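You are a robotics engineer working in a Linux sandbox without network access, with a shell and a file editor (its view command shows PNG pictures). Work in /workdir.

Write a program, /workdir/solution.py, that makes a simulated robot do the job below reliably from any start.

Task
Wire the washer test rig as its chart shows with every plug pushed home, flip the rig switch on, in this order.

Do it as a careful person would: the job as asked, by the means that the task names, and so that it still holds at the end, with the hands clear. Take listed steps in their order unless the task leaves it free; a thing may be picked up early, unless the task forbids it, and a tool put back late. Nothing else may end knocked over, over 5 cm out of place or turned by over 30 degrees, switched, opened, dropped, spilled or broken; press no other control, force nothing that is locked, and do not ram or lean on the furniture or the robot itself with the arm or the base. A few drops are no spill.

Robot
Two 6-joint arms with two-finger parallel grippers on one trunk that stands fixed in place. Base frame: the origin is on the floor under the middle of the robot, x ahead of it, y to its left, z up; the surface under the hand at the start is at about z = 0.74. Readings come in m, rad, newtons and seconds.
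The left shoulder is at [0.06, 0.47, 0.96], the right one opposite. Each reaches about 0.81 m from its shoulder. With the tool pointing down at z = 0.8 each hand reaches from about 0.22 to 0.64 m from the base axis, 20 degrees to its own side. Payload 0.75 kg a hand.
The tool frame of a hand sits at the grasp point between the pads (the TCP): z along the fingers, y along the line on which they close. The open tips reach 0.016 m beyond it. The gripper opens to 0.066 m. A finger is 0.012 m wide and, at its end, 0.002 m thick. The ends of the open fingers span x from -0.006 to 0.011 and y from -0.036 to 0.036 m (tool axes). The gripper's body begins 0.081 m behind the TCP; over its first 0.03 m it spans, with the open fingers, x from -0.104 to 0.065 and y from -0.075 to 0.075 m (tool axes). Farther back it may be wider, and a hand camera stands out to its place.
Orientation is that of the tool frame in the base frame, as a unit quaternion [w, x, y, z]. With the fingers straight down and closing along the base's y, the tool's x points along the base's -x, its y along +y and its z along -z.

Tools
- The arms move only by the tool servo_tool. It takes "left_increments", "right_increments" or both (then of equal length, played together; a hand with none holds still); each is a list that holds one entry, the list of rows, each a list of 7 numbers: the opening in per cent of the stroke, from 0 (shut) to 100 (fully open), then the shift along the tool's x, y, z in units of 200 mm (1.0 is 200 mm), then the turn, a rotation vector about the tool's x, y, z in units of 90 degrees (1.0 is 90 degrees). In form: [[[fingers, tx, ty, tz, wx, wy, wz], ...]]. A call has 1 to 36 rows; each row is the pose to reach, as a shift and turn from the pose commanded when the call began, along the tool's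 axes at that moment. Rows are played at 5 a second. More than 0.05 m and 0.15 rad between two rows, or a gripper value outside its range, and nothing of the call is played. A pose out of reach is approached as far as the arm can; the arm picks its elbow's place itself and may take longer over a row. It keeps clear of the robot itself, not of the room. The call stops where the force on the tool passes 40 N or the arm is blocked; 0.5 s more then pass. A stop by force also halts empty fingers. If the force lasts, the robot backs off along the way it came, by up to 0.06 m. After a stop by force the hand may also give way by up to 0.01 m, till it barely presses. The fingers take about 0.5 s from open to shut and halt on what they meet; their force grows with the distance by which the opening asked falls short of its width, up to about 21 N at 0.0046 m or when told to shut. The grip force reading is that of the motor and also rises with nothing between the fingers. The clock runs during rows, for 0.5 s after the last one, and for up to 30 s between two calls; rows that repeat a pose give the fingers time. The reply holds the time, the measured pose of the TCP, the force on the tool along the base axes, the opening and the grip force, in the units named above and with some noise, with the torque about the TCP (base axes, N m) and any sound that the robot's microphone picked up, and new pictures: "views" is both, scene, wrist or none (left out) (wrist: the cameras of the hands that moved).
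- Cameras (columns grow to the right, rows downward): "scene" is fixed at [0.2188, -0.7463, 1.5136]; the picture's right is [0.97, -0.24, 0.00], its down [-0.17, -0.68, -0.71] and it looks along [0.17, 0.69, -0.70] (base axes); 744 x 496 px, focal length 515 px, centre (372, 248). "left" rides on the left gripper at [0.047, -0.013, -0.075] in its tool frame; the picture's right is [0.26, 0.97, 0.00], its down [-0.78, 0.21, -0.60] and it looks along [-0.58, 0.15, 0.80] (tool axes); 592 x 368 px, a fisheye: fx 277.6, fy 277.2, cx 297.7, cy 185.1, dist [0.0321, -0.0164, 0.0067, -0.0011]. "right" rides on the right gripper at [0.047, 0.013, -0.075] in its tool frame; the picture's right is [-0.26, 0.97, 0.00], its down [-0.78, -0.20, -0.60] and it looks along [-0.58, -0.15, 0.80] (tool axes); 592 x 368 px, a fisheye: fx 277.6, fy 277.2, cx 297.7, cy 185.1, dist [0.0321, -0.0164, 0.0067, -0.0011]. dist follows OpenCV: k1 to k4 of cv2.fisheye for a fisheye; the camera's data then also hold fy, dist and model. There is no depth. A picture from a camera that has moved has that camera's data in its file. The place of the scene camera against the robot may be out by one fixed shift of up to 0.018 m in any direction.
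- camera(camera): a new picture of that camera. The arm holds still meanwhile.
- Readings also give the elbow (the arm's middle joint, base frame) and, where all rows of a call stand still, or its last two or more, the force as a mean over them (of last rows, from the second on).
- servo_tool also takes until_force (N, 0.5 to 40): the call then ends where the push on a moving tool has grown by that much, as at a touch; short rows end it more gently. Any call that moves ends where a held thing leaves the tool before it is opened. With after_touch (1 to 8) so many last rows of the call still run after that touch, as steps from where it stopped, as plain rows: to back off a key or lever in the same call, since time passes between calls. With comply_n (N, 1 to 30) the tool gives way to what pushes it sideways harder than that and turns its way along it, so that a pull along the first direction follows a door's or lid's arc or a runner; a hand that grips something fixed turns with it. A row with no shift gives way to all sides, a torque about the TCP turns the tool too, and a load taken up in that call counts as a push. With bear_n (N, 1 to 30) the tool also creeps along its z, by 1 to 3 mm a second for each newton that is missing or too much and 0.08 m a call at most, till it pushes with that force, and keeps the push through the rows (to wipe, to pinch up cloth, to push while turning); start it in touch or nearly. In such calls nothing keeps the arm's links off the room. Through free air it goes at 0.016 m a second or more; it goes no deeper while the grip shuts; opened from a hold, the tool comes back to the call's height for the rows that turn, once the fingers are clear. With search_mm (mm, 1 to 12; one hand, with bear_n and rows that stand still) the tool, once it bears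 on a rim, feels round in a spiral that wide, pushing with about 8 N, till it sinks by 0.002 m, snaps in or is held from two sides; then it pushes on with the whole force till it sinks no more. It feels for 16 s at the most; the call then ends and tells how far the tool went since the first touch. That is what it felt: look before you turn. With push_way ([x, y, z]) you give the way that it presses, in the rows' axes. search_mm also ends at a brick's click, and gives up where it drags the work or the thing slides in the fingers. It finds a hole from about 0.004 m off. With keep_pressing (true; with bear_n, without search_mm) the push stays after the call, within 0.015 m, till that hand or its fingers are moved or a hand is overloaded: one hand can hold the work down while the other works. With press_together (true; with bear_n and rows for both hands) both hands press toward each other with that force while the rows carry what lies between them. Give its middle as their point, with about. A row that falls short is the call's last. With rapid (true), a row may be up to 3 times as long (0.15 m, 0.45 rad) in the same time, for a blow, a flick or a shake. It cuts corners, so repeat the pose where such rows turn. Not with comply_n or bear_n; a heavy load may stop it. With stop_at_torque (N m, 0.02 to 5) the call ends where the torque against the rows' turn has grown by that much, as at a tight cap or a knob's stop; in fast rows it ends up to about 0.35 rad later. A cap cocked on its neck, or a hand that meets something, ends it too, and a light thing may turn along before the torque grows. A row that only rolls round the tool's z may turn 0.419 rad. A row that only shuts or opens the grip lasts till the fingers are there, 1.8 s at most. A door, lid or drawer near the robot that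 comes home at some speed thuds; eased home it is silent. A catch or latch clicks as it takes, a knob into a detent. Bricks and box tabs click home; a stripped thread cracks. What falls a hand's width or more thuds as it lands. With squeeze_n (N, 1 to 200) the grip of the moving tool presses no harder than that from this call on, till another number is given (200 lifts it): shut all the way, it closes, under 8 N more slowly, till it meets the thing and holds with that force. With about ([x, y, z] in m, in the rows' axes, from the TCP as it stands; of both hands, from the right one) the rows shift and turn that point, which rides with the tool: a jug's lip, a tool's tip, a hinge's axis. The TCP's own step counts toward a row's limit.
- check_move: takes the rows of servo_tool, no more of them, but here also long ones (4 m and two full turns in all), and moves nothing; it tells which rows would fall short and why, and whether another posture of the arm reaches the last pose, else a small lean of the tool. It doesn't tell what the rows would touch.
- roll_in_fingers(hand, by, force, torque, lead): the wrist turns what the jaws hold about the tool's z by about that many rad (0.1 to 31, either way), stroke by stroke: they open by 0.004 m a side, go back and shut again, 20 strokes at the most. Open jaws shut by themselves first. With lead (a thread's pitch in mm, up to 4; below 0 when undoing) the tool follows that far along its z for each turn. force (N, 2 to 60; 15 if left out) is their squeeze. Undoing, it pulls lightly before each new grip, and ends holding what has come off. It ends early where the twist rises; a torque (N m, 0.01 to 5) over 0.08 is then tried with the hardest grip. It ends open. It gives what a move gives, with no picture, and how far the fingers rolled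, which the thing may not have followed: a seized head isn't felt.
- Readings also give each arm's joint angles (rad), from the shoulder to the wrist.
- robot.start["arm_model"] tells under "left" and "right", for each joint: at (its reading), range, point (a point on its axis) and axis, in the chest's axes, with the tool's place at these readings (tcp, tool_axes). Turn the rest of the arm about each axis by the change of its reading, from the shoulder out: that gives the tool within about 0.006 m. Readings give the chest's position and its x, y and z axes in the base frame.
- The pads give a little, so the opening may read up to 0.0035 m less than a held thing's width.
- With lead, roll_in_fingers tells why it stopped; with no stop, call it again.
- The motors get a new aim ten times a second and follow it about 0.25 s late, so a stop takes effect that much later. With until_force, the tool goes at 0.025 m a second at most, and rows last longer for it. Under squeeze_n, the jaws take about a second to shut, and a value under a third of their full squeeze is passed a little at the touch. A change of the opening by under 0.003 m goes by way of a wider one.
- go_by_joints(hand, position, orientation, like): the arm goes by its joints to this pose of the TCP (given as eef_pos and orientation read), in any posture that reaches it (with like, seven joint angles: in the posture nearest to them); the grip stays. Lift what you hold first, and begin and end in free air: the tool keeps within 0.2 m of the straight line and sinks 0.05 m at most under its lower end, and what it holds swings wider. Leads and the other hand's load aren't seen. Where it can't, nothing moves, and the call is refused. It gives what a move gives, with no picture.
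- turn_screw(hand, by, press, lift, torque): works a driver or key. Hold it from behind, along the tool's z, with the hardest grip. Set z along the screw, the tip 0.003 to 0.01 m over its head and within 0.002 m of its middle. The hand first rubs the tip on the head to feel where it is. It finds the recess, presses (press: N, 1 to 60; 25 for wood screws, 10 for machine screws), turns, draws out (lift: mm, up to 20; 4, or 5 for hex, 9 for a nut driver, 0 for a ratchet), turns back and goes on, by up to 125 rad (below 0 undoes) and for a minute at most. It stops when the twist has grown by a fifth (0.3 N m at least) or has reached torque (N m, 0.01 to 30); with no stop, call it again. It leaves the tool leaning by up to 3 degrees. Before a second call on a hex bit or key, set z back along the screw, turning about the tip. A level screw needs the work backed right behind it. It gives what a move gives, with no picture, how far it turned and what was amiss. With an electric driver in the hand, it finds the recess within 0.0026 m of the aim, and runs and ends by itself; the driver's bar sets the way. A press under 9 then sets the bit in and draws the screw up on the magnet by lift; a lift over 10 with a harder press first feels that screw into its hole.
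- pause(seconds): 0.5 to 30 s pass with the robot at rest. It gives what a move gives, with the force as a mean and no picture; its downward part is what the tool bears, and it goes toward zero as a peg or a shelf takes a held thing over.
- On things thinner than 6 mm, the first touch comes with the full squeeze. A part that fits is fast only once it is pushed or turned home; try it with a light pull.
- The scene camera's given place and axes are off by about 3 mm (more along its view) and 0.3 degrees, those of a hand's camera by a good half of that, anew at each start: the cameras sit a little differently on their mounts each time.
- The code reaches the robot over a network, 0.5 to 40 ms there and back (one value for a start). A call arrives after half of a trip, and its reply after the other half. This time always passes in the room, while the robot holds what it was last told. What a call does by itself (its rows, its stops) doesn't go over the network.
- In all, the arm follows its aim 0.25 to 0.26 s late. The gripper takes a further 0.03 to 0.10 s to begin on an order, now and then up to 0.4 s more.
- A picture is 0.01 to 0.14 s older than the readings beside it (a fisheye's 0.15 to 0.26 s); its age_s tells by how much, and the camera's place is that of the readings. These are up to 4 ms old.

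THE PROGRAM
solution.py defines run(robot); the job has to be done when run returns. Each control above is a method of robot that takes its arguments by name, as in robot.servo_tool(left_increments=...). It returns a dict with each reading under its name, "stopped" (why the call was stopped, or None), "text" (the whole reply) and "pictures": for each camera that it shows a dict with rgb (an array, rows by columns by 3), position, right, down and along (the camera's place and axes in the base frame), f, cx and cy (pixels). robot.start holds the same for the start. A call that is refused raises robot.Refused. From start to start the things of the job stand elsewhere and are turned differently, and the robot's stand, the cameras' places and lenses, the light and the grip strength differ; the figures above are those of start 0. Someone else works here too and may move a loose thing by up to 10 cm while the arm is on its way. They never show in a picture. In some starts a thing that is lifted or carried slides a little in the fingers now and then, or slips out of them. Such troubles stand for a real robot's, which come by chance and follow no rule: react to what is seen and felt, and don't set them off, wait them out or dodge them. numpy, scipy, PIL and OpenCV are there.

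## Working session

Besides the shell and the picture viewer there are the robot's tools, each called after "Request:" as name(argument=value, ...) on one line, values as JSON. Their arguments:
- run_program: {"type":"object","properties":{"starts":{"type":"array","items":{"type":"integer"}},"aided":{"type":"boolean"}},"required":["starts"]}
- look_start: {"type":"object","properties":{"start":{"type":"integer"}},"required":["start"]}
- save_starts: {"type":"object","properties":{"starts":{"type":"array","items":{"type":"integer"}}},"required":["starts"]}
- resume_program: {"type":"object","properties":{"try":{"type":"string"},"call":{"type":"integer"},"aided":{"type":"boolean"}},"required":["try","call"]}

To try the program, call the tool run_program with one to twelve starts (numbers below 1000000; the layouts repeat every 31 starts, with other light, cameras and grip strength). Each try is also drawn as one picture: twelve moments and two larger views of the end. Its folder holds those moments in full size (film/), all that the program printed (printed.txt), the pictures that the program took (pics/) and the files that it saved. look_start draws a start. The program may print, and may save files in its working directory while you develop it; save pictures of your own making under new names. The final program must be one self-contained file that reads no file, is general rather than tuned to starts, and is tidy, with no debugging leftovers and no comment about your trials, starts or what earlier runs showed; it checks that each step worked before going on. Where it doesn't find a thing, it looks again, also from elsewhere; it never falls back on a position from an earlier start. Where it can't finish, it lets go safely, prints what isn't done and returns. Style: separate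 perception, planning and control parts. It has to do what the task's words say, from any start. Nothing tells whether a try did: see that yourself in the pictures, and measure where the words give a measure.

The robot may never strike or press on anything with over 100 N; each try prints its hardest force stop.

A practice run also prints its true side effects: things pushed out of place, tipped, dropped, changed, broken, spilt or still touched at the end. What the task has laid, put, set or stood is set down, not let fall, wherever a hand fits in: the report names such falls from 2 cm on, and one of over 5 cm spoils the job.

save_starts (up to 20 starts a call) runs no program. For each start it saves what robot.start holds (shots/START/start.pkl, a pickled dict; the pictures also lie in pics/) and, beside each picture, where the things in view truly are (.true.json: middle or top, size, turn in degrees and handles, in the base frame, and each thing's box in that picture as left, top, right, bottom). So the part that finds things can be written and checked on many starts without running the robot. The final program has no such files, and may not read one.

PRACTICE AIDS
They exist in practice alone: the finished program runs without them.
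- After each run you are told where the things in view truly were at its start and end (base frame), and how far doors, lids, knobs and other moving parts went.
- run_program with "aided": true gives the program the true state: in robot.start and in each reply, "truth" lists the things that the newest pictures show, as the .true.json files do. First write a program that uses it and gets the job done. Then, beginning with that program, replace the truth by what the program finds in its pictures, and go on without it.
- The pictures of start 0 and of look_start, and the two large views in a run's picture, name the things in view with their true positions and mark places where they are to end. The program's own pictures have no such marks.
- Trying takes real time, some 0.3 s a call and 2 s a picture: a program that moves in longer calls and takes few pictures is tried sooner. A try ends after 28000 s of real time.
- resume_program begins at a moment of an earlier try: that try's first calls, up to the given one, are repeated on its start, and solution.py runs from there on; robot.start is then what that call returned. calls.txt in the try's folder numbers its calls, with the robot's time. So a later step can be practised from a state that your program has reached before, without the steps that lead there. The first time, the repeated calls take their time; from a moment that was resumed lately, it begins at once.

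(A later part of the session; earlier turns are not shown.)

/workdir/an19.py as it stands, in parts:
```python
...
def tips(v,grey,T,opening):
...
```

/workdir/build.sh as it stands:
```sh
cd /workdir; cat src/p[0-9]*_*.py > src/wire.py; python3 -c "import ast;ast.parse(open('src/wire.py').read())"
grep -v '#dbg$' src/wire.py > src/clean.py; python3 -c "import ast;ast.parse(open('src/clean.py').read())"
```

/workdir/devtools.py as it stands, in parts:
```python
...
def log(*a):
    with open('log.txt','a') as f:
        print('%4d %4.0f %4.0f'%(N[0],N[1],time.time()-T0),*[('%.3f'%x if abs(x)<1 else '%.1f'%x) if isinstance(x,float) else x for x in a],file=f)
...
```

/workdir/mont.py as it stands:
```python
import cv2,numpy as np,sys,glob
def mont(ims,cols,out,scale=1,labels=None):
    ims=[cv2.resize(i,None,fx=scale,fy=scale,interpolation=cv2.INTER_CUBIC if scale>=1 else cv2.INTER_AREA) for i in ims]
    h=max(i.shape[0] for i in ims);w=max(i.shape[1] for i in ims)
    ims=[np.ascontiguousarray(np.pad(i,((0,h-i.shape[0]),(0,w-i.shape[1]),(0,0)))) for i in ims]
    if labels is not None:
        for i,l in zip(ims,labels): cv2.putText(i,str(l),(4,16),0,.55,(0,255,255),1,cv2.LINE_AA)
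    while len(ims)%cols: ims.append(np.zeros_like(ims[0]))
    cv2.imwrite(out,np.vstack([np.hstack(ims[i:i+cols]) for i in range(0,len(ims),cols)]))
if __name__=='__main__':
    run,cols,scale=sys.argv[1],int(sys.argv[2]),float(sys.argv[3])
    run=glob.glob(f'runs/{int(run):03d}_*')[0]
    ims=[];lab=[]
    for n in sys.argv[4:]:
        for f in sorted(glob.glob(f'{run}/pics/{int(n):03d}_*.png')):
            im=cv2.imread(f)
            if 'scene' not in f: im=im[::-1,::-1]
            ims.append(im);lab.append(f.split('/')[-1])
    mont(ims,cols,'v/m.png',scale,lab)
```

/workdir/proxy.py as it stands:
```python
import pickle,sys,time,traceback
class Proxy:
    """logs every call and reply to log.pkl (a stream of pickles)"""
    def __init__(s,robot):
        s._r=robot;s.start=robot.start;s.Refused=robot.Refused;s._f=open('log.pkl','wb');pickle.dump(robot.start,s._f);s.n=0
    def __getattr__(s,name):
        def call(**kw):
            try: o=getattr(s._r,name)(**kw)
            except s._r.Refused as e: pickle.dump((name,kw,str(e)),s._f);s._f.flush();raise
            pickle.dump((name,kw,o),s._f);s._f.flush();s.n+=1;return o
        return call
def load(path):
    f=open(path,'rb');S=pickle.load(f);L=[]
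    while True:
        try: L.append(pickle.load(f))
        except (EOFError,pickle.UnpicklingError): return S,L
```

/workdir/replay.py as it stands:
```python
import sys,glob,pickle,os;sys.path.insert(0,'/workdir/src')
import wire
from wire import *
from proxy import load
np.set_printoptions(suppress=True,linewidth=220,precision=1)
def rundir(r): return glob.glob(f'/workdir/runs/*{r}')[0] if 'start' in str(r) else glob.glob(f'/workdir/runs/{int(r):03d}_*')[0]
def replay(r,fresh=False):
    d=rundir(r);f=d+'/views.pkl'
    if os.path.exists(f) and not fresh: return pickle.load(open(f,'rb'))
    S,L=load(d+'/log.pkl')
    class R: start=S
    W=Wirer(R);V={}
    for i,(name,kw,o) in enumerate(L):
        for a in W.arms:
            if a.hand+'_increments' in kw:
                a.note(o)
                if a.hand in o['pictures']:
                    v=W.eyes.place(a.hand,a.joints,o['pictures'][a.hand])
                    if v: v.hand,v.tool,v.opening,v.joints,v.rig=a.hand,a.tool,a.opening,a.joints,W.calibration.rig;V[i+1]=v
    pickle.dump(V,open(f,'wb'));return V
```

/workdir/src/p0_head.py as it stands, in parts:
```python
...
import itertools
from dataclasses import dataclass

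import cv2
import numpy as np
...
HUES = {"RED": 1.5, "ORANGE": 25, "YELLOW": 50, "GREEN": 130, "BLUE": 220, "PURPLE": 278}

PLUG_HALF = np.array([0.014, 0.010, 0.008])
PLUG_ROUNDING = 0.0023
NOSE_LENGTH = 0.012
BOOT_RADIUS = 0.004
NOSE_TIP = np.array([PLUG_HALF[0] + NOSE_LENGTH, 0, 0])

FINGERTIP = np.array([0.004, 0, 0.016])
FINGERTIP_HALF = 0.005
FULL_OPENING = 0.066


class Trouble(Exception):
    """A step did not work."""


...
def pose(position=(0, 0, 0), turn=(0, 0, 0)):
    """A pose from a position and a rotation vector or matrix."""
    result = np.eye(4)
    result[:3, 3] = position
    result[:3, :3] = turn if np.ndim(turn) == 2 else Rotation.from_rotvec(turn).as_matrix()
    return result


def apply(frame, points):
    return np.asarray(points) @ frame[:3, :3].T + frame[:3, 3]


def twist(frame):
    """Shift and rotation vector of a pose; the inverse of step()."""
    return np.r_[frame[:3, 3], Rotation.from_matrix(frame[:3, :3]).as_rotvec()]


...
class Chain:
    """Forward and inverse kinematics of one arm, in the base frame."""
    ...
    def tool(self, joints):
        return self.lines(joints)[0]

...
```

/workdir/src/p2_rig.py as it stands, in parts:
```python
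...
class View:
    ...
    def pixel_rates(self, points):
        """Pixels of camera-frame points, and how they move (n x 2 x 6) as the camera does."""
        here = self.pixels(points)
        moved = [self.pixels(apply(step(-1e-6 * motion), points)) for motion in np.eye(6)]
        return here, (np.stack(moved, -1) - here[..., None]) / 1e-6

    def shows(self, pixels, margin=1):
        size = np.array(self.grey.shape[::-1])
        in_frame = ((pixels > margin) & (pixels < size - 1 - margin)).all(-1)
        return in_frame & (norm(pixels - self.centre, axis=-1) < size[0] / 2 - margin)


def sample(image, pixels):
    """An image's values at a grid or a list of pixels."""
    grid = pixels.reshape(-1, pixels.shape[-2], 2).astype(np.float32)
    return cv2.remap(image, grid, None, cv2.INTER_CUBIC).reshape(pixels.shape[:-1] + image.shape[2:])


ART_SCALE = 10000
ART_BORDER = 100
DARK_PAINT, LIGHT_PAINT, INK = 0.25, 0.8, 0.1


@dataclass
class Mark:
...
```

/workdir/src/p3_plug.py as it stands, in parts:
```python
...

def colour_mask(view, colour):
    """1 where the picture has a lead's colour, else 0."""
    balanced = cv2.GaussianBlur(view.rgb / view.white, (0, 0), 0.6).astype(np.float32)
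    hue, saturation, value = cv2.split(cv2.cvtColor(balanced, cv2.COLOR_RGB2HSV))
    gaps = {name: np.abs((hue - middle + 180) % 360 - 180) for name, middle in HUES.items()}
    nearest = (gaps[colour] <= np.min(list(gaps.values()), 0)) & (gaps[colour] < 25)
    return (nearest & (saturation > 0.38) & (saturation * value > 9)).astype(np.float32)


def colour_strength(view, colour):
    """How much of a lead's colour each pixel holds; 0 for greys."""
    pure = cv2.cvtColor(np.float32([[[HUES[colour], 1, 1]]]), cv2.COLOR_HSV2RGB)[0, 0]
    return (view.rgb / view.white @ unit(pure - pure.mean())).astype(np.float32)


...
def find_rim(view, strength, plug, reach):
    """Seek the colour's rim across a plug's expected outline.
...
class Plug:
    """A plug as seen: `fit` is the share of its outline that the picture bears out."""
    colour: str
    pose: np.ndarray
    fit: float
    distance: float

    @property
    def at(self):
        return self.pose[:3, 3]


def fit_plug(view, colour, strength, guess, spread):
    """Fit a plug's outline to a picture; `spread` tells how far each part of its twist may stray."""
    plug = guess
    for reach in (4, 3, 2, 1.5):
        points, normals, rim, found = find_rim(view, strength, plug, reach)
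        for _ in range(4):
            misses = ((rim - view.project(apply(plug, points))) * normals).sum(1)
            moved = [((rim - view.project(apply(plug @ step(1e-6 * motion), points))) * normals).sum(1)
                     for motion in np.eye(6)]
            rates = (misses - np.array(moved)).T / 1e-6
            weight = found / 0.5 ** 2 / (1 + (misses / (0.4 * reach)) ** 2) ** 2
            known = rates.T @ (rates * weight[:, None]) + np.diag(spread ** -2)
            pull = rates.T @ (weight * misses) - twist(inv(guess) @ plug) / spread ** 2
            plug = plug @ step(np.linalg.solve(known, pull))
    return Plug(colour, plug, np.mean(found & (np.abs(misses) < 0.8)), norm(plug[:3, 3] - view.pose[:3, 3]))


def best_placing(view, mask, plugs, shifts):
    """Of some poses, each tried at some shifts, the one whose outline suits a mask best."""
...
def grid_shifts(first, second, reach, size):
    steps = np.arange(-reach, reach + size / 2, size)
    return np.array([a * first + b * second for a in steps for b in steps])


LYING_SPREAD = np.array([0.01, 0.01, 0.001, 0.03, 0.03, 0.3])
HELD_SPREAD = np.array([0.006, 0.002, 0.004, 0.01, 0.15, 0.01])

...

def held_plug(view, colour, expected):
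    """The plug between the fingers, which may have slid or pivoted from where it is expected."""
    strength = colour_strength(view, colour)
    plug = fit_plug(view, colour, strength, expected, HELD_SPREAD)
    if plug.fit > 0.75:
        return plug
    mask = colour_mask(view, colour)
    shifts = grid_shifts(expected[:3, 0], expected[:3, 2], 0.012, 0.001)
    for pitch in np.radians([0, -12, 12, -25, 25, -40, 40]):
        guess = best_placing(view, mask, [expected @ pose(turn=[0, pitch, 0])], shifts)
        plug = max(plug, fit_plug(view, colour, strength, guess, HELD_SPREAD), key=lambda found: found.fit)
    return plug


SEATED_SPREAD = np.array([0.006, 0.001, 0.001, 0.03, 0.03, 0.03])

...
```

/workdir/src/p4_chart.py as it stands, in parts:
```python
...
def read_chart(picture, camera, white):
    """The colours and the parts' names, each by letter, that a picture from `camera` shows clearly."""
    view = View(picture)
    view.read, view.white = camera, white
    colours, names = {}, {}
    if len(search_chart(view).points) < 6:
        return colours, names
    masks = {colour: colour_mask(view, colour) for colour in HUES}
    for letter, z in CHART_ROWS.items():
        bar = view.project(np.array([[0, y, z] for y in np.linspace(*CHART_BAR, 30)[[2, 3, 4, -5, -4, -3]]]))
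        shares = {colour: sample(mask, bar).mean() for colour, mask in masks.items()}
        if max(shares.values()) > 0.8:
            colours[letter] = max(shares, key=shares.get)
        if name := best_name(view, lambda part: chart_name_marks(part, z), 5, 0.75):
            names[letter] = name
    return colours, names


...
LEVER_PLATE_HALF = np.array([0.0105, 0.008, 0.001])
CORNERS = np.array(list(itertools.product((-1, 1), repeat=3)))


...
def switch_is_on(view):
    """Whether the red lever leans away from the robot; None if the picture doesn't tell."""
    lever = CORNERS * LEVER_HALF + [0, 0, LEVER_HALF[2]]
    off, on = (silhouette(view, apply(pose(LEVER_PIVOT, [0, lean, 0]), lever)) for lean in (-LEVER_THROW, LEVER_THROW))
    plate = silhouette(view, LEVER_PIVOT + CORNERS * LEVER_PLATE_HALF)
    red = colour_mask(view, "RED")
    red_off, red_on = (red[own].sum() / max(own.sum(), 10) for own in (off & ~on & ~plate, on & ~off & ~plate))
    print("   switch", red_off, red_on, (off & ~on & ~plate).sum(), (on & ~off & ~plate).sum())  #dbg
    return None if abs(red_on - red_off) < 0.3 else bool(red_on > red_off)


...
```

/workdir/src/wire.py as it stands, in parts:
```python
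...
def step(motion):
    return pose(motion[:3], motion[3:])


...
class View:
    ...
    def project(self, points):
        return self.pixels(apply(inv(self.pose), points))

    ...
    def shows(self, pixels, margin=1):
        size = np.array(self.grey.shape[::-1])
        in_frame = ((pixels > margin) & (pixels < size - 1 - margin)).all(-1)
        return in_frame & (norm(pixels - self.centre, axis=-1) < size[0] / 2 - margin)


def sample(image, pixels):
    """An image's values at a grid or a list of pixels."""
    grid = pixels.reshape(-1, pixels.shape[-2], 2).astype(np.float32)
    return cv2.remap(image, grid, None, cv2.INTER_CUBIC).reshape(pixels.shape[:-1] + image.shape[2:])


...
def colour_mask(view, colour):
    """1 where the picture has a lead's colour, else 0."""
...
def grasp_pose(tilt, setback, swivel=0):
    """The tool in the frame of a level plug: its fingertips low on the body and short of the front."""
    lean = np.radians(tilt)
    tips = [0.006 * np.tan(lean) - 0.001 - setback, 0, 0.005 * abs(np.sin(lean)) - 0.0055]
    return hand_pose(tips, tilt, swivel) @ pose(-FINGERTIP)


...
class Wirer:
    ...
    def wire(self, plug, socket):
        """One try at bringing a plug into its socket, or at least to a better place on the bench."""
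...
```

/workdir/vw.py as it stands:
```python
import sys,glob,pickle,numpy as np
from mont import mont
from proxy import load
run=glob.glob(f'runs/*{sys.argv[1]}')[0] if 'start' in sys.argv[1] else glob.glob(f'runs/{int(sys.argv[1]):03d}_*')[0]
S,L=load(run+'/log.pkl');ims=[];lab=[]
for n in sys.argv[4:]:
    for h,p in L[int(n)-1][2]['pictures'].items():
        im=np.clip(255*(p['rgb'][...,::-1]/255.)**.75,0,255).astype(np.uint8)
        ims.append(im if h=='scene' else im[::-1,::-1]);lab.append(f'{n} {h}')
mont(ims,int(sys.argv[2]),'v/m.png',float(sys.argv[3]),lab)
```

```bash
cd /workdir; cat > an20.py <<'E'
from replay import *
V=replay(11)
def tri(col,ns,y0,y1):
    x,y,z=np.meshgrid(np.arange(-.26,-.03,.002),np.arange(y0,y1,.002),np.arange(0,.07,.002),indexing='ij');P=np.stack([x,y,z],-1).reshape(len(x),-1,3)
    sc=0
    for n in ns:
        v=V[n];u=v.project(P);sc=sc+np.clip(sample(cv2.GaussianBlur(colour_mask(v,col),(0,0),1),u),0,1)*v.shows(u)
    sc=sc.reshape(x.shape);out=[]
    for i in range(len(x)-1,0,-7):
        k=np.unravel_index(sc[i].argmax(),sc[i].shape)
        if sc[i].max()>1.4: out.append('%.0f:%.0f/%.0f'%(x[i][k]*1000,y[i][k]*1000,z[i][k]*1000))
    print(col,ns,*out)
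tri('BLUE',[147,149,151,153],.03,.2)
tri('BLUE',[253,255],.03,.2)
tri('ORANGE',[110,111,149,160],-.16,-.03)
tri('GREEN',[280,281,329,330,355],-.06,.1)
tri('RED',[305,306],.0,.14)
tri('RED',[329,327,330,355],.0,.14)
tri('YELLOW',[183,184,182],-.17,-.08)
tri('YELLOW',[205,356,367,204],-.15,-.08)
tri('GREEN',[147,151,229,253],.22,.4)
E
python3 an20.py; python3 vw.py 11 3 0.72 160 183 280 281 305 306 329 356 367
```

```text
BLUE [147, 149, 151, 153] -32:102/52 -46:110/40 -60:108/50 -74:106/38 -88:102/30 -102:98/30 -116:94/24 -130:90/22 -144:86/18 -158:88/14 -172:98/12 -186:114/8 -200:132/12 -214:164/10 -228:188/8
BLUE [253, 255] -32:102/42 -46:102/52 -60:112/62 -74:106/62 -88:104/68 -102:102/30 -116:96/24 -130:90/16 -144:88/10 -158:88/26 -172:96/22 -186:98/44 -200:102/66
ORANGE [110, 111, 149, 160] -32:-72/42 -46:-66/40 -60:-64/42 -74:-60/30 -88:-58/32 -102:-54/26 -116:-58/22 -130:-68/18 -144:-90/10 -158:-144/2 -172:-136/30
GREEN [280, 281, 329, 330, 355] -32:-30/32 -46:-24/42 -60:-24/40 -74:-22/36 -88:-18/28 -102:-12/4
RED [305, 306]
RED [329, 327, 330, 355] -32:64/58 -46:64/50 -60:64/38 -74:62/32 -88:64/28
YELLOW [183, 184, 182]
YELLOW [205, 356, 367, 204] -32:-110/64
GREEN [147, 151, 229, 253] -32:292/54 -46:278/62 -60:264/68 -102:318/30 -116:322/28 -130:318/26 -144:312/24 -158:304/22 -172:302/16 -186:294/10 -200:278/6 -214:236/30 -228:220/0
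```

View /workdir/v/m.png

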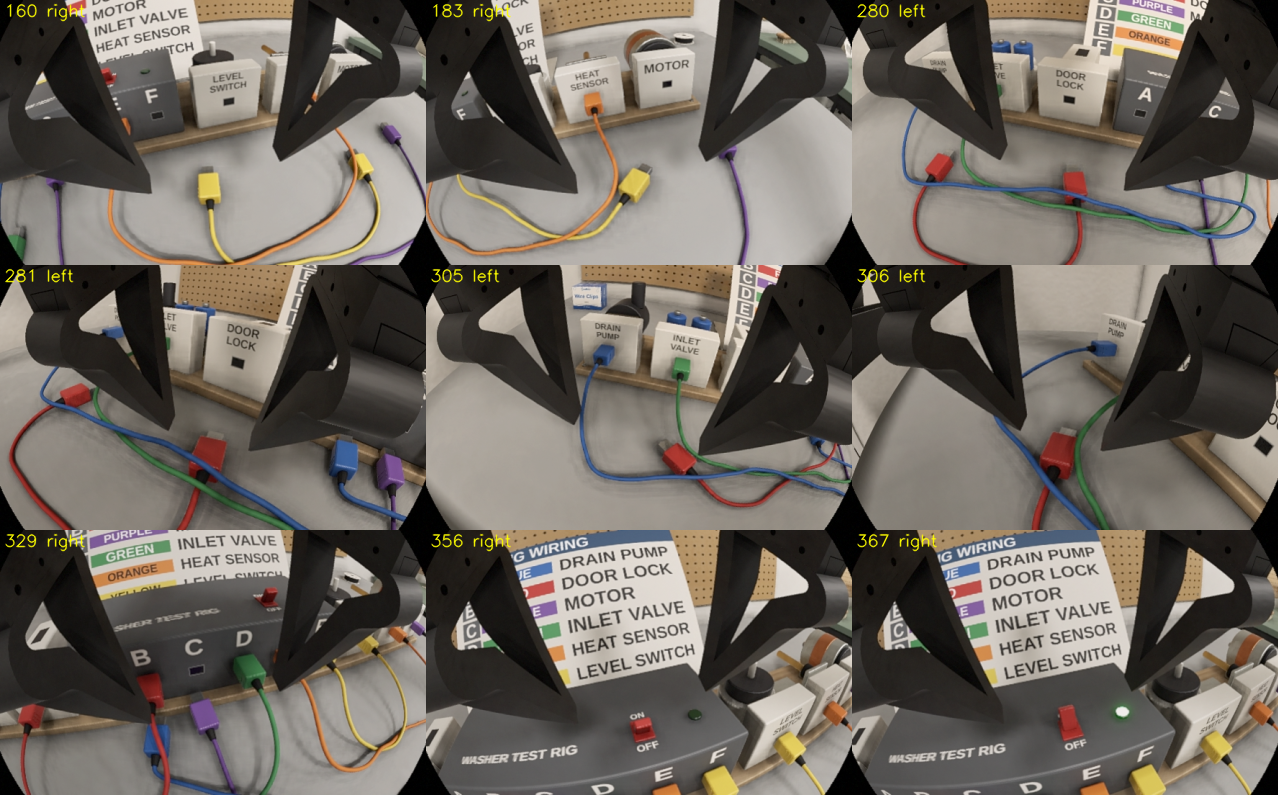

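```bash
cd /workdir; cp -r src src_v1; python3 - <<'E'
import re
def sub(f,a,b,n=1):
    s=open(f).read();assert a in s,(f,a);open(f,'w').write(s.replace(a,b) if n==0 else s.replace(a,b,n))
f='src/p0_head.py'
sub(f,'from dataclasses import dataclass\n','from dataclasses import dataclass\nfrom functools import cached_property, lru_cache\n')
sub(f,'''
PLUG_HALF =''','''LEAD_LENGTHS = {"RED": 0.25, "ORANGE": 0.40, "YELLOW": 0.25, "GREEN": 0.41, "BLUE": 0.60, "PURPLE": 0.60}

PLUG_HALF =''')
sub(f,'''NOSE_TIP = np.array([PLUG_HALF[0] + NOSE_LENGTH, 0, 0])
''','''TAIL_LENGTH = 0.026
NOSE_TIP = np.array([PLUG_HALF[0] + NOSE_LENGTH, 0, 0])
''')
sub(f,'''FINGERTIP = np.array([0.004, 0, 0.016])
FINGERTIP_HALF = 0.005
FULL_OPENING = 0.066
''','''FULL_OPENING = 0.066
FINGERTIP = np.array([0.005, 0, 0.016])
FINGERTIP_HALF = 0.005
FINGER_CORNERS = np.array([[0.0101, side * FULL_OPENING / 2, 0.0147] for side in (-1, 1)])
CORNERS = np.array(list(itertools.product((-1, 1), repeat=3)))
''')
sub('src/p4_chart.py','CORNERS = np.array(list(itertools.product((-1, 1), repeat=3)))\n','')
f='src/p2_rig.py'
sub(f,'''        return in_frame & (norm(pixels - self.centre, axis=-1) < size[0] / 2 - margin)
''','''        return in_frame & (norm(pixels - self.centre, axis=-1) < size[0] / 2 - margin)

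    @cached_property
    def masks(self):
        """For each lead's colour: 1 where the picture has it, else 0."""
        balanced = cv2.GaussianBlur(self.rgb / self.white, (0, 0), 0.6).astype(np.float32)
        hue, saturation, value = cv2.split(cv2.cvtColor(balanced, cv2.COLOR_RGB2HSV))
        gaps = {colour: np.abs((hue - middle + 180) % 360 - 180) for colour, middle in HUES.items()}
        least = np.minimum(np.min(list(gaps.values()), 0), 25)
        vivid = (saturation > 0.38) & (saturation * value > 9)
        return {colour: (vivid & (gap <= least)).astype(np.float32) for colour, gap in gaps.items()}

    def other_colours(self, colour):
        return np.max([mask for other, mask in self.masks.items() if other != colour], 0)
''')
sub(f,'''ART_SCALE = 10000
''','''def find_mount(views, tool):
    """The tool's pose in its camera's frame, from pictures of the open fingers and the tool's read pose.

    The fingers stay dark while the bench moves behind them, so the brightest of all shows their tips.
    """
    view, mount = views[-1], inv(views[-1].read) @ tool
    grey = np.max([view.grey for view in views], 0)
    window = np.stack(np.meshgrid(*[np.arange(-16, 16, 0.2)] * 2), -1)
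    corners, found = apply(mount, FINGER_CORNERS), []
    for corner, side in zip(corners, np.sign(FINGER_CORNERS[:, 1])):
        expected, beyond = view.pixels(np.array([corner, corner + mount[:3, :3] @ [0.001, -0.0006 * side, 0.001]]))
        seen = sample(grey, expected + window)
        dark = window[seen < np.mean(np.percentile(seen, [5, 75]))]
        found.append(expected + dark[(dark @ (beyond - expected)).argmax()])
    shift = np.zeros(3)
    for _ in range(3):
        pixels, rates = view.pixel_rates(corners + shift)
        shift -= np.linalg.lstsq(rates[..., :3].reshape(4, 3), (found - pixels).ravel(), rcond=None)[0]
    plausible = norm(shift) < 0.008 and np.abs(found - pixels).max() < 1.2
    log("mount", shift @ mount[:3, :3] * 1000, np.abs(found - pixels).max())  #dbg
    return pose(shift * plausible) @ mount


ART_SCALE = 10000
''')
f='src/p3_plug.py'
s=open(f).read()
a=s.index('def colour_mask');b=s.index('def colour_strength')
s=s[:a]+s[b:]
s=s.replace('colour_mask(view, colour)','view.masks[colour]')
open(f,'w').write(s)
f='src/p4_chart.py'
sub(f,'''    masks = {colour: colour_mask(view, colour) for colour in HUES}
''','')
sub(f,'for colour, mask in masks.items()','for colour, mask in view.masks.items()')
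sub(f,'colour_mask(view, "RED")','view.masks["RED"]')
E
sh build.sh; cat > an21.py <<'E'
from replay import *
import devtools
wire.log=print
V=replay(11)
S,L=load(rundir(11)+'/log.pkl')
M={}
for h,ns in (('left',[3,4,5,6,7]),('right',[10,11,12,13])):
    M[h]=find_mount([V[n] for n in ns],Chain(S,h).tool(V[ns[-1]].joints))
pickle.dump(M,open('v/M.pkl','wb'))
col={20:'ORANGE',43:'ORANGE',71:'BLUE',94:'GREEN',117:'PURPLE',166:'YELLOW',189:'YELLOW',211:'PURPLE',236:'BLUE',261:'GREEN',287:'RED',311:'RED',337:'PURPLE'}
tl={20:(15,.004),211:(15,.004),236:(15,.004),337:(30,0)}
ims=[]
for n,c in col.items():
    v=V[n];tool=v.pose@M[v.hand];g=grasp_pose(*tl.get(n,(25,0)));ex=tool@inv(g)
    st=colour_strength(v,c);p=fit_plug(v,c,st,ex,HELD_SPREAD)
    print(n,c,'%.2f'%p.fit,twist(inv(ex)@p.pose)*1000,'nose',apply(inv(ex)@p.pose,NOSE_TIP)*1000-[26,0,0])
    pts,nm,rim,found=find_rim(v,st,p.pose,1.5);u=v.project(p.at);k=3;A=np.array([[-k,0,130+k*u[0]],[0,-k,130+k*u[1]]])
    im=cv2.warpAffine(np.clip(st/st[int(u[1])-30:int(u[1])+30,int(u[0])-30:int(u[0])+30].max(),0,1)**.6*255,A,(260,260),flags=cv2.INTER_CUBIC).clip(0,255).astype(np.uint8);im=cv2.cvtColor(im,cv2.COLOR_GRAY2BGR)
    for a,r,f in zip(v.project(apply(p.pose,pts)),rim,found):
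        cv2.circle(im,tuple((A[:,:2]@a+A[:,2]).round().astype(int)),1,(0,255,0) if f and norm(a-r)<.8 else (0,255,255) if f else (0,0,255),-1)
    cv2.putText(im,str(n),(2,12),0,.4,(0,255,255));ims.append(im)
ims+=[ims[0]*0]*2
cv2.imwrite('v/m.png',np.vstack([np.hstack(ims[i:i+5]) for i in range(0,15,5)]))
E
python3 an21.py
```

```text
mount [-2.1  0.9  1. ] 0.30636375748218825
mount [ 0.8  0.5 -1.5] 0.46646035173827727
20 ORANGE 0.80 [ -0.7  -0.4  -1.1   2.    4.4 -23.4] nose [-0.7 -1.  -1.2]
43 ORANGE 0.87 [ -2.   -0.   -0.  -10.5  20.8   8. ] nose [-2.   0.2 -0.6]
71 BLUE 0.77 [ -2.5  -0.1  -0.3   4.1 -12.2   8.7] nose [-2.5  0.1  0. ]
94 GREEN 0.75 [ -2.   -0.1   1.   -2.2 -31.6  -2.9] nose [-2.  -0.2  1.8]
117 PURPLE 0.76 [ -3.2   0.    1.6   4.  -18.5  -0.5] nose [-3.2  0.   2.1]
166 YELLOW 0.81 [-2.5  0.1  0.8 -3.   6.2  3.7] nose [-2.5  0.2  0.6]
189 YELLOW 0.77 [ 1.4 -0.1 -1.3 -6.6 30.  10.1] nose [ 1.4  0.2 -2.1]
211 PURPLE 0.84 [  1.2  -0.4  -0.1   6.7  15.1 -17.4] nose [ 1.2 -0.8 -0.5]
236 BLUE 0.82 [ -3.8  -0.    1.    4.6 -13.1  -3.8] nose [-3.8 -0.1  1.4]
261 GREEN 0.61 [ -2.7  -0.1   1.6   1.9 -10.1  13.3] nose [-2.7  0.2  1.9]
287 RED 0.75 [  6.4   0.5  -1.6  -2.7 -61.6  10.3] nose [ 6.4  0.7 -0. ]
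311 RED 0.77 [  1.1   0.   -0.8   0.3   9.5 -17.9] nose [ 1.1 -0.4 -1.1]
337 PURPLE 0.75 [  -4.4    0.1    1.1    3.3 -141.     7.3] nose [-4.7  0.2  4.7]
```

View /workdir/v/m.png

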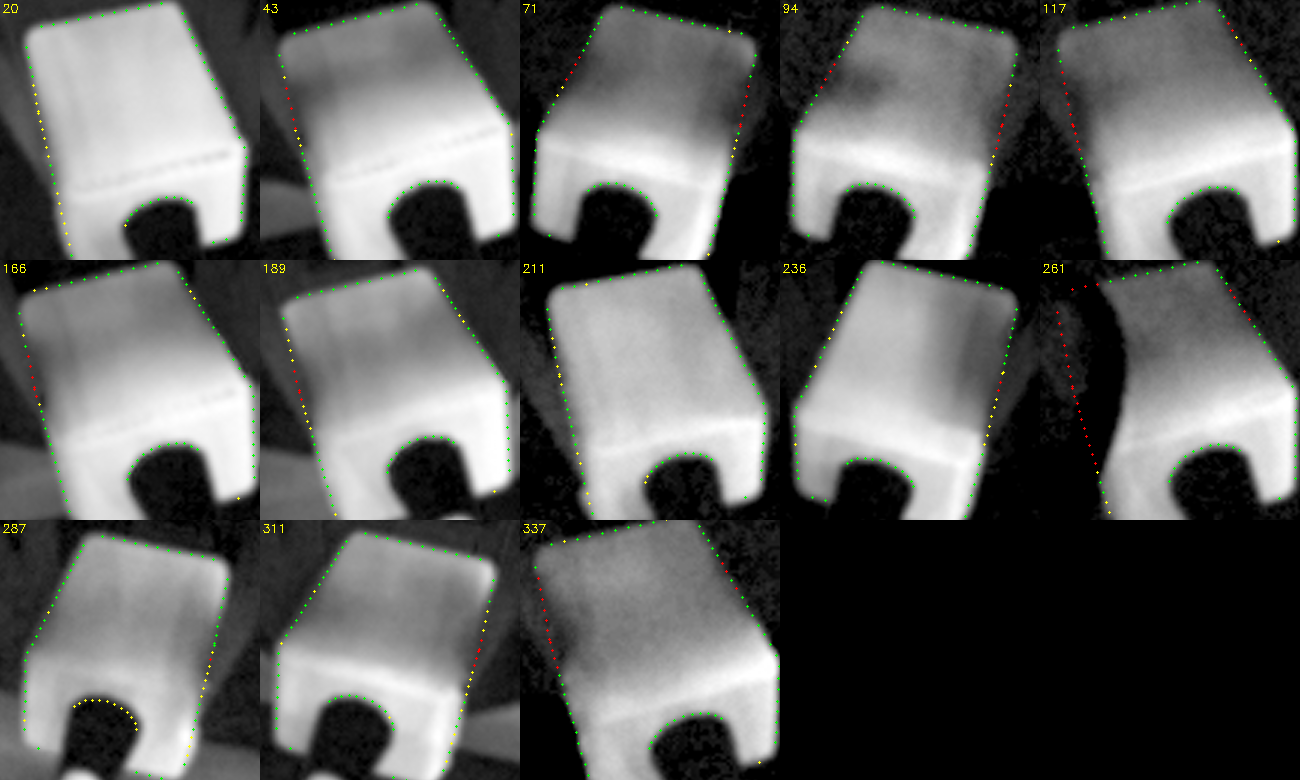

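```bash
cd /workdir; python3 - <<'E'
def sub(f,a,b):
    s=open(f).read();assert a in s,(f,a);open(f,'w').write(s.replace(a,b,1))
f='src/p3_plug.py'
sub(f,'for reach in (4, 3, 2, 1.5):','for reach in (4, 4, 3, 2, 1.5):')
sub(f,'for _ in range(4):\n            misses','for _ in range(3):\n            misses')
sub(f,'''    return Plug(colour, plug, np.mean(found & (np.abs(misses) < 0.8)), norm(plug[:3, 3] - view.pose[:3, 3]))
''','''    hidden = ~found & (sample(view.other_colours(colour), view.project(apply(plug, points))) > 0.5)
    borne_out = found / (1 + (misses / 0.9) ** 4)
    return Plug(colour, plug, borne_out.sum() / (len(points) - min(hidden.sum(), len(points) / 3)))
''')
sub(f,'''    fit: float
    distance: float
''','''    fit: float = 1
''')
sub(f,'HELD_SPREAD = np.array([0.006, 0.002, 0.004, 0.01, 0.15, 0.01])','HELD_SPREAD = np.array([0.006, 0.001, 0.004, 0.01, 0.15, 0.01])')
s=open(f).read();a=s.index('def held_plug');b=s.index('SEATED_SPREAD')
s=s[:a]+'''def held_plug(view, colour, expected):
    """The plug between the fingers, which may have slid or pivoted from where it is expected."""
    strength = colour_strength(view, colour)
    shifts = grid_shifts(expected[:3, 0], expected[:3, 2], 0.012, 0.001)
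    best = fit_plug(view, colour, strength, expected, HELD_SPREAD)
    for pitch in (0, -6, 6, -14, 14, -24, 24, -36, 36):
        if abs(pitch) > 6 and best.fit > 0.75:
            break
        guess = best_placing(view, view.masks[colour], [expected @ pose(turn=[0, np.radians(pitch), 0])], shifts)
        best = max(best, fit_plug(view, colour, strength, guess, HELD_SPREAD), key=lambda plug: plug.fit)
    return best


'''+s[b:]
open(f,'w').write(s)
E
sh build.sh; cat > an22.py <<'E'
from replay import *
import time
V=replay(11);M=pickle.load(open('v/M.pkl','rb'))
col={20:'ORANGE',43:'ORANGE',71:'BLUE',94:'GREEN',117:'PURPLE',166:'YELLOW',189:'YELLOW',211:'PURPLE',236:'BLUE',261:'GREEN',287:'RED',311:'RED',337:'PURPLE'}
tl={20:(15,.004),211:(15,.004),236:(15,.004),337:(30,0)}
rng=np.random.default_rng(0);t=time.time()
for n,c in col.items():
    v=V[n];tool=v.pose@M[v.hand];g=grasp_pose(*tl.get(n,(25,0)));ex=tool@inv(g);o=''
    for k in range(5):
        e=ex@step(rng.normal(size=6)*[.004,.0004,.003,0,.12,0]*(k>0));p=held_plug(v,c,e);N=apply(inv(ex)@p.pose,NOSE_TIP)*1000-[26,0,0]
        o+=' | %.2f %4.1f %4.1f %4.0f'%(p.fit,N[0],N[2],twist(inv(ex)@p.pose)[4]*1000)
    print('%3d'%n,o)
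print((time.time()-t)/65)
E
python3 an22.py
```

```text
 20  | 0.83 -0.8 -1.1    7 | 0.82 -0.7 -1.1    5 | 0.84 -0.8 -1.1    6 | 0.83 -0.8 -1.0    7 | 0.82 -0.8 -1.1    6
 43  | 0.86 -1.9 -0.6   20 | 0.85 -2.0 -0.6   20 | 0.86 -2.0 -0.6   20 | 0.87 -1.9 -0.6   17 | 0.86 -2.0 -0.5   20
 71  | 0.78 -2.4  0.0  -12 | 0.78 -2.4  0.0  -12 | 0.79 -2.4  0.0  -13 | 0.79 -2.4 -0.0  -12 | 0.78 -2.4  0.0  -13
 94  | 0.77 -1.8  1.7  -33 | 0.77 -2.0  1.8  -31 | 0.77 -2.0  1.8  -33 | 0.76 -1.9  1.7  -32 | 0.77 -1.9  1.7  -31
117  | 0.77 -3.1  2.1  -20 | 0.77 -3.2  2.1  -19 | 0.77 -3.1  2.0  -19 | 0.78 -3.2  2.1  -21 | 0.78 -3.1  2.1  -20
166  | 0.83 -2.4  0.6    6 | 0.84 -2.3  0.5    5 | 0.84 -2.4  0.6    5 | 0.83 -2.4  0.5    6 | 0.84 -2.4  0.5    6
189  | 0.78  1.5 -2.2   29 | 0.80  1.5 -2.2   30 | 0.80  1.6 -2.2   29 | 0.80  1.4 -2.0   26 | 0.79  1.5 -2.3   31
211  | 0.87  1.2 -0.4   14 | 0.88  1.1 -0.5   18 | 0.87  1.0 -0.4   20 | 0.87  1.2 -0.5   15 | 0.86  1.3 -0.5   13
236  | 0.82 -3.8  1.3  -11 | 0.80 -3.8  1.4  -14 | 0.82 -3.8  1.4  -13 | 0.82 -3.8  1.4  -14 | 0.81 -3.9  1.4  -13
261  | 0.70 -2.9  2.0   -9 | 0.70 -2.9  2.0   -9 | 0.70 -3.0  2.0   -7 | 0.69 -3.0  1.9   -6 | 0.69 -2.8  2.0  -11
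287  | 0.82  6.2 -0.6  -24 | 0.83  6.1 -0.6  -22 | 0.82  6.1 -0.6  -22 | 0.82  6.0 -0.6  -20 | 0.81  6.1 -0.6  -22
311  | 0.79  0.9 -1.0   13 | 0.79  1.0 -1.0   10 | 0.78  1.0 -1.0   11 | 0.81  1.1 -1.1    9 | 0.80  1.0 -1.1   11
337  | 0.76 -4.6  4.7 -142 | 0.76 -4.4  4.6 -143 | 0.76 -4.6  4.7 -143 | 0.76 -4.6  4.7 -141 | 0.76 -4.6  4.7 -142
0.08400140542250413
```

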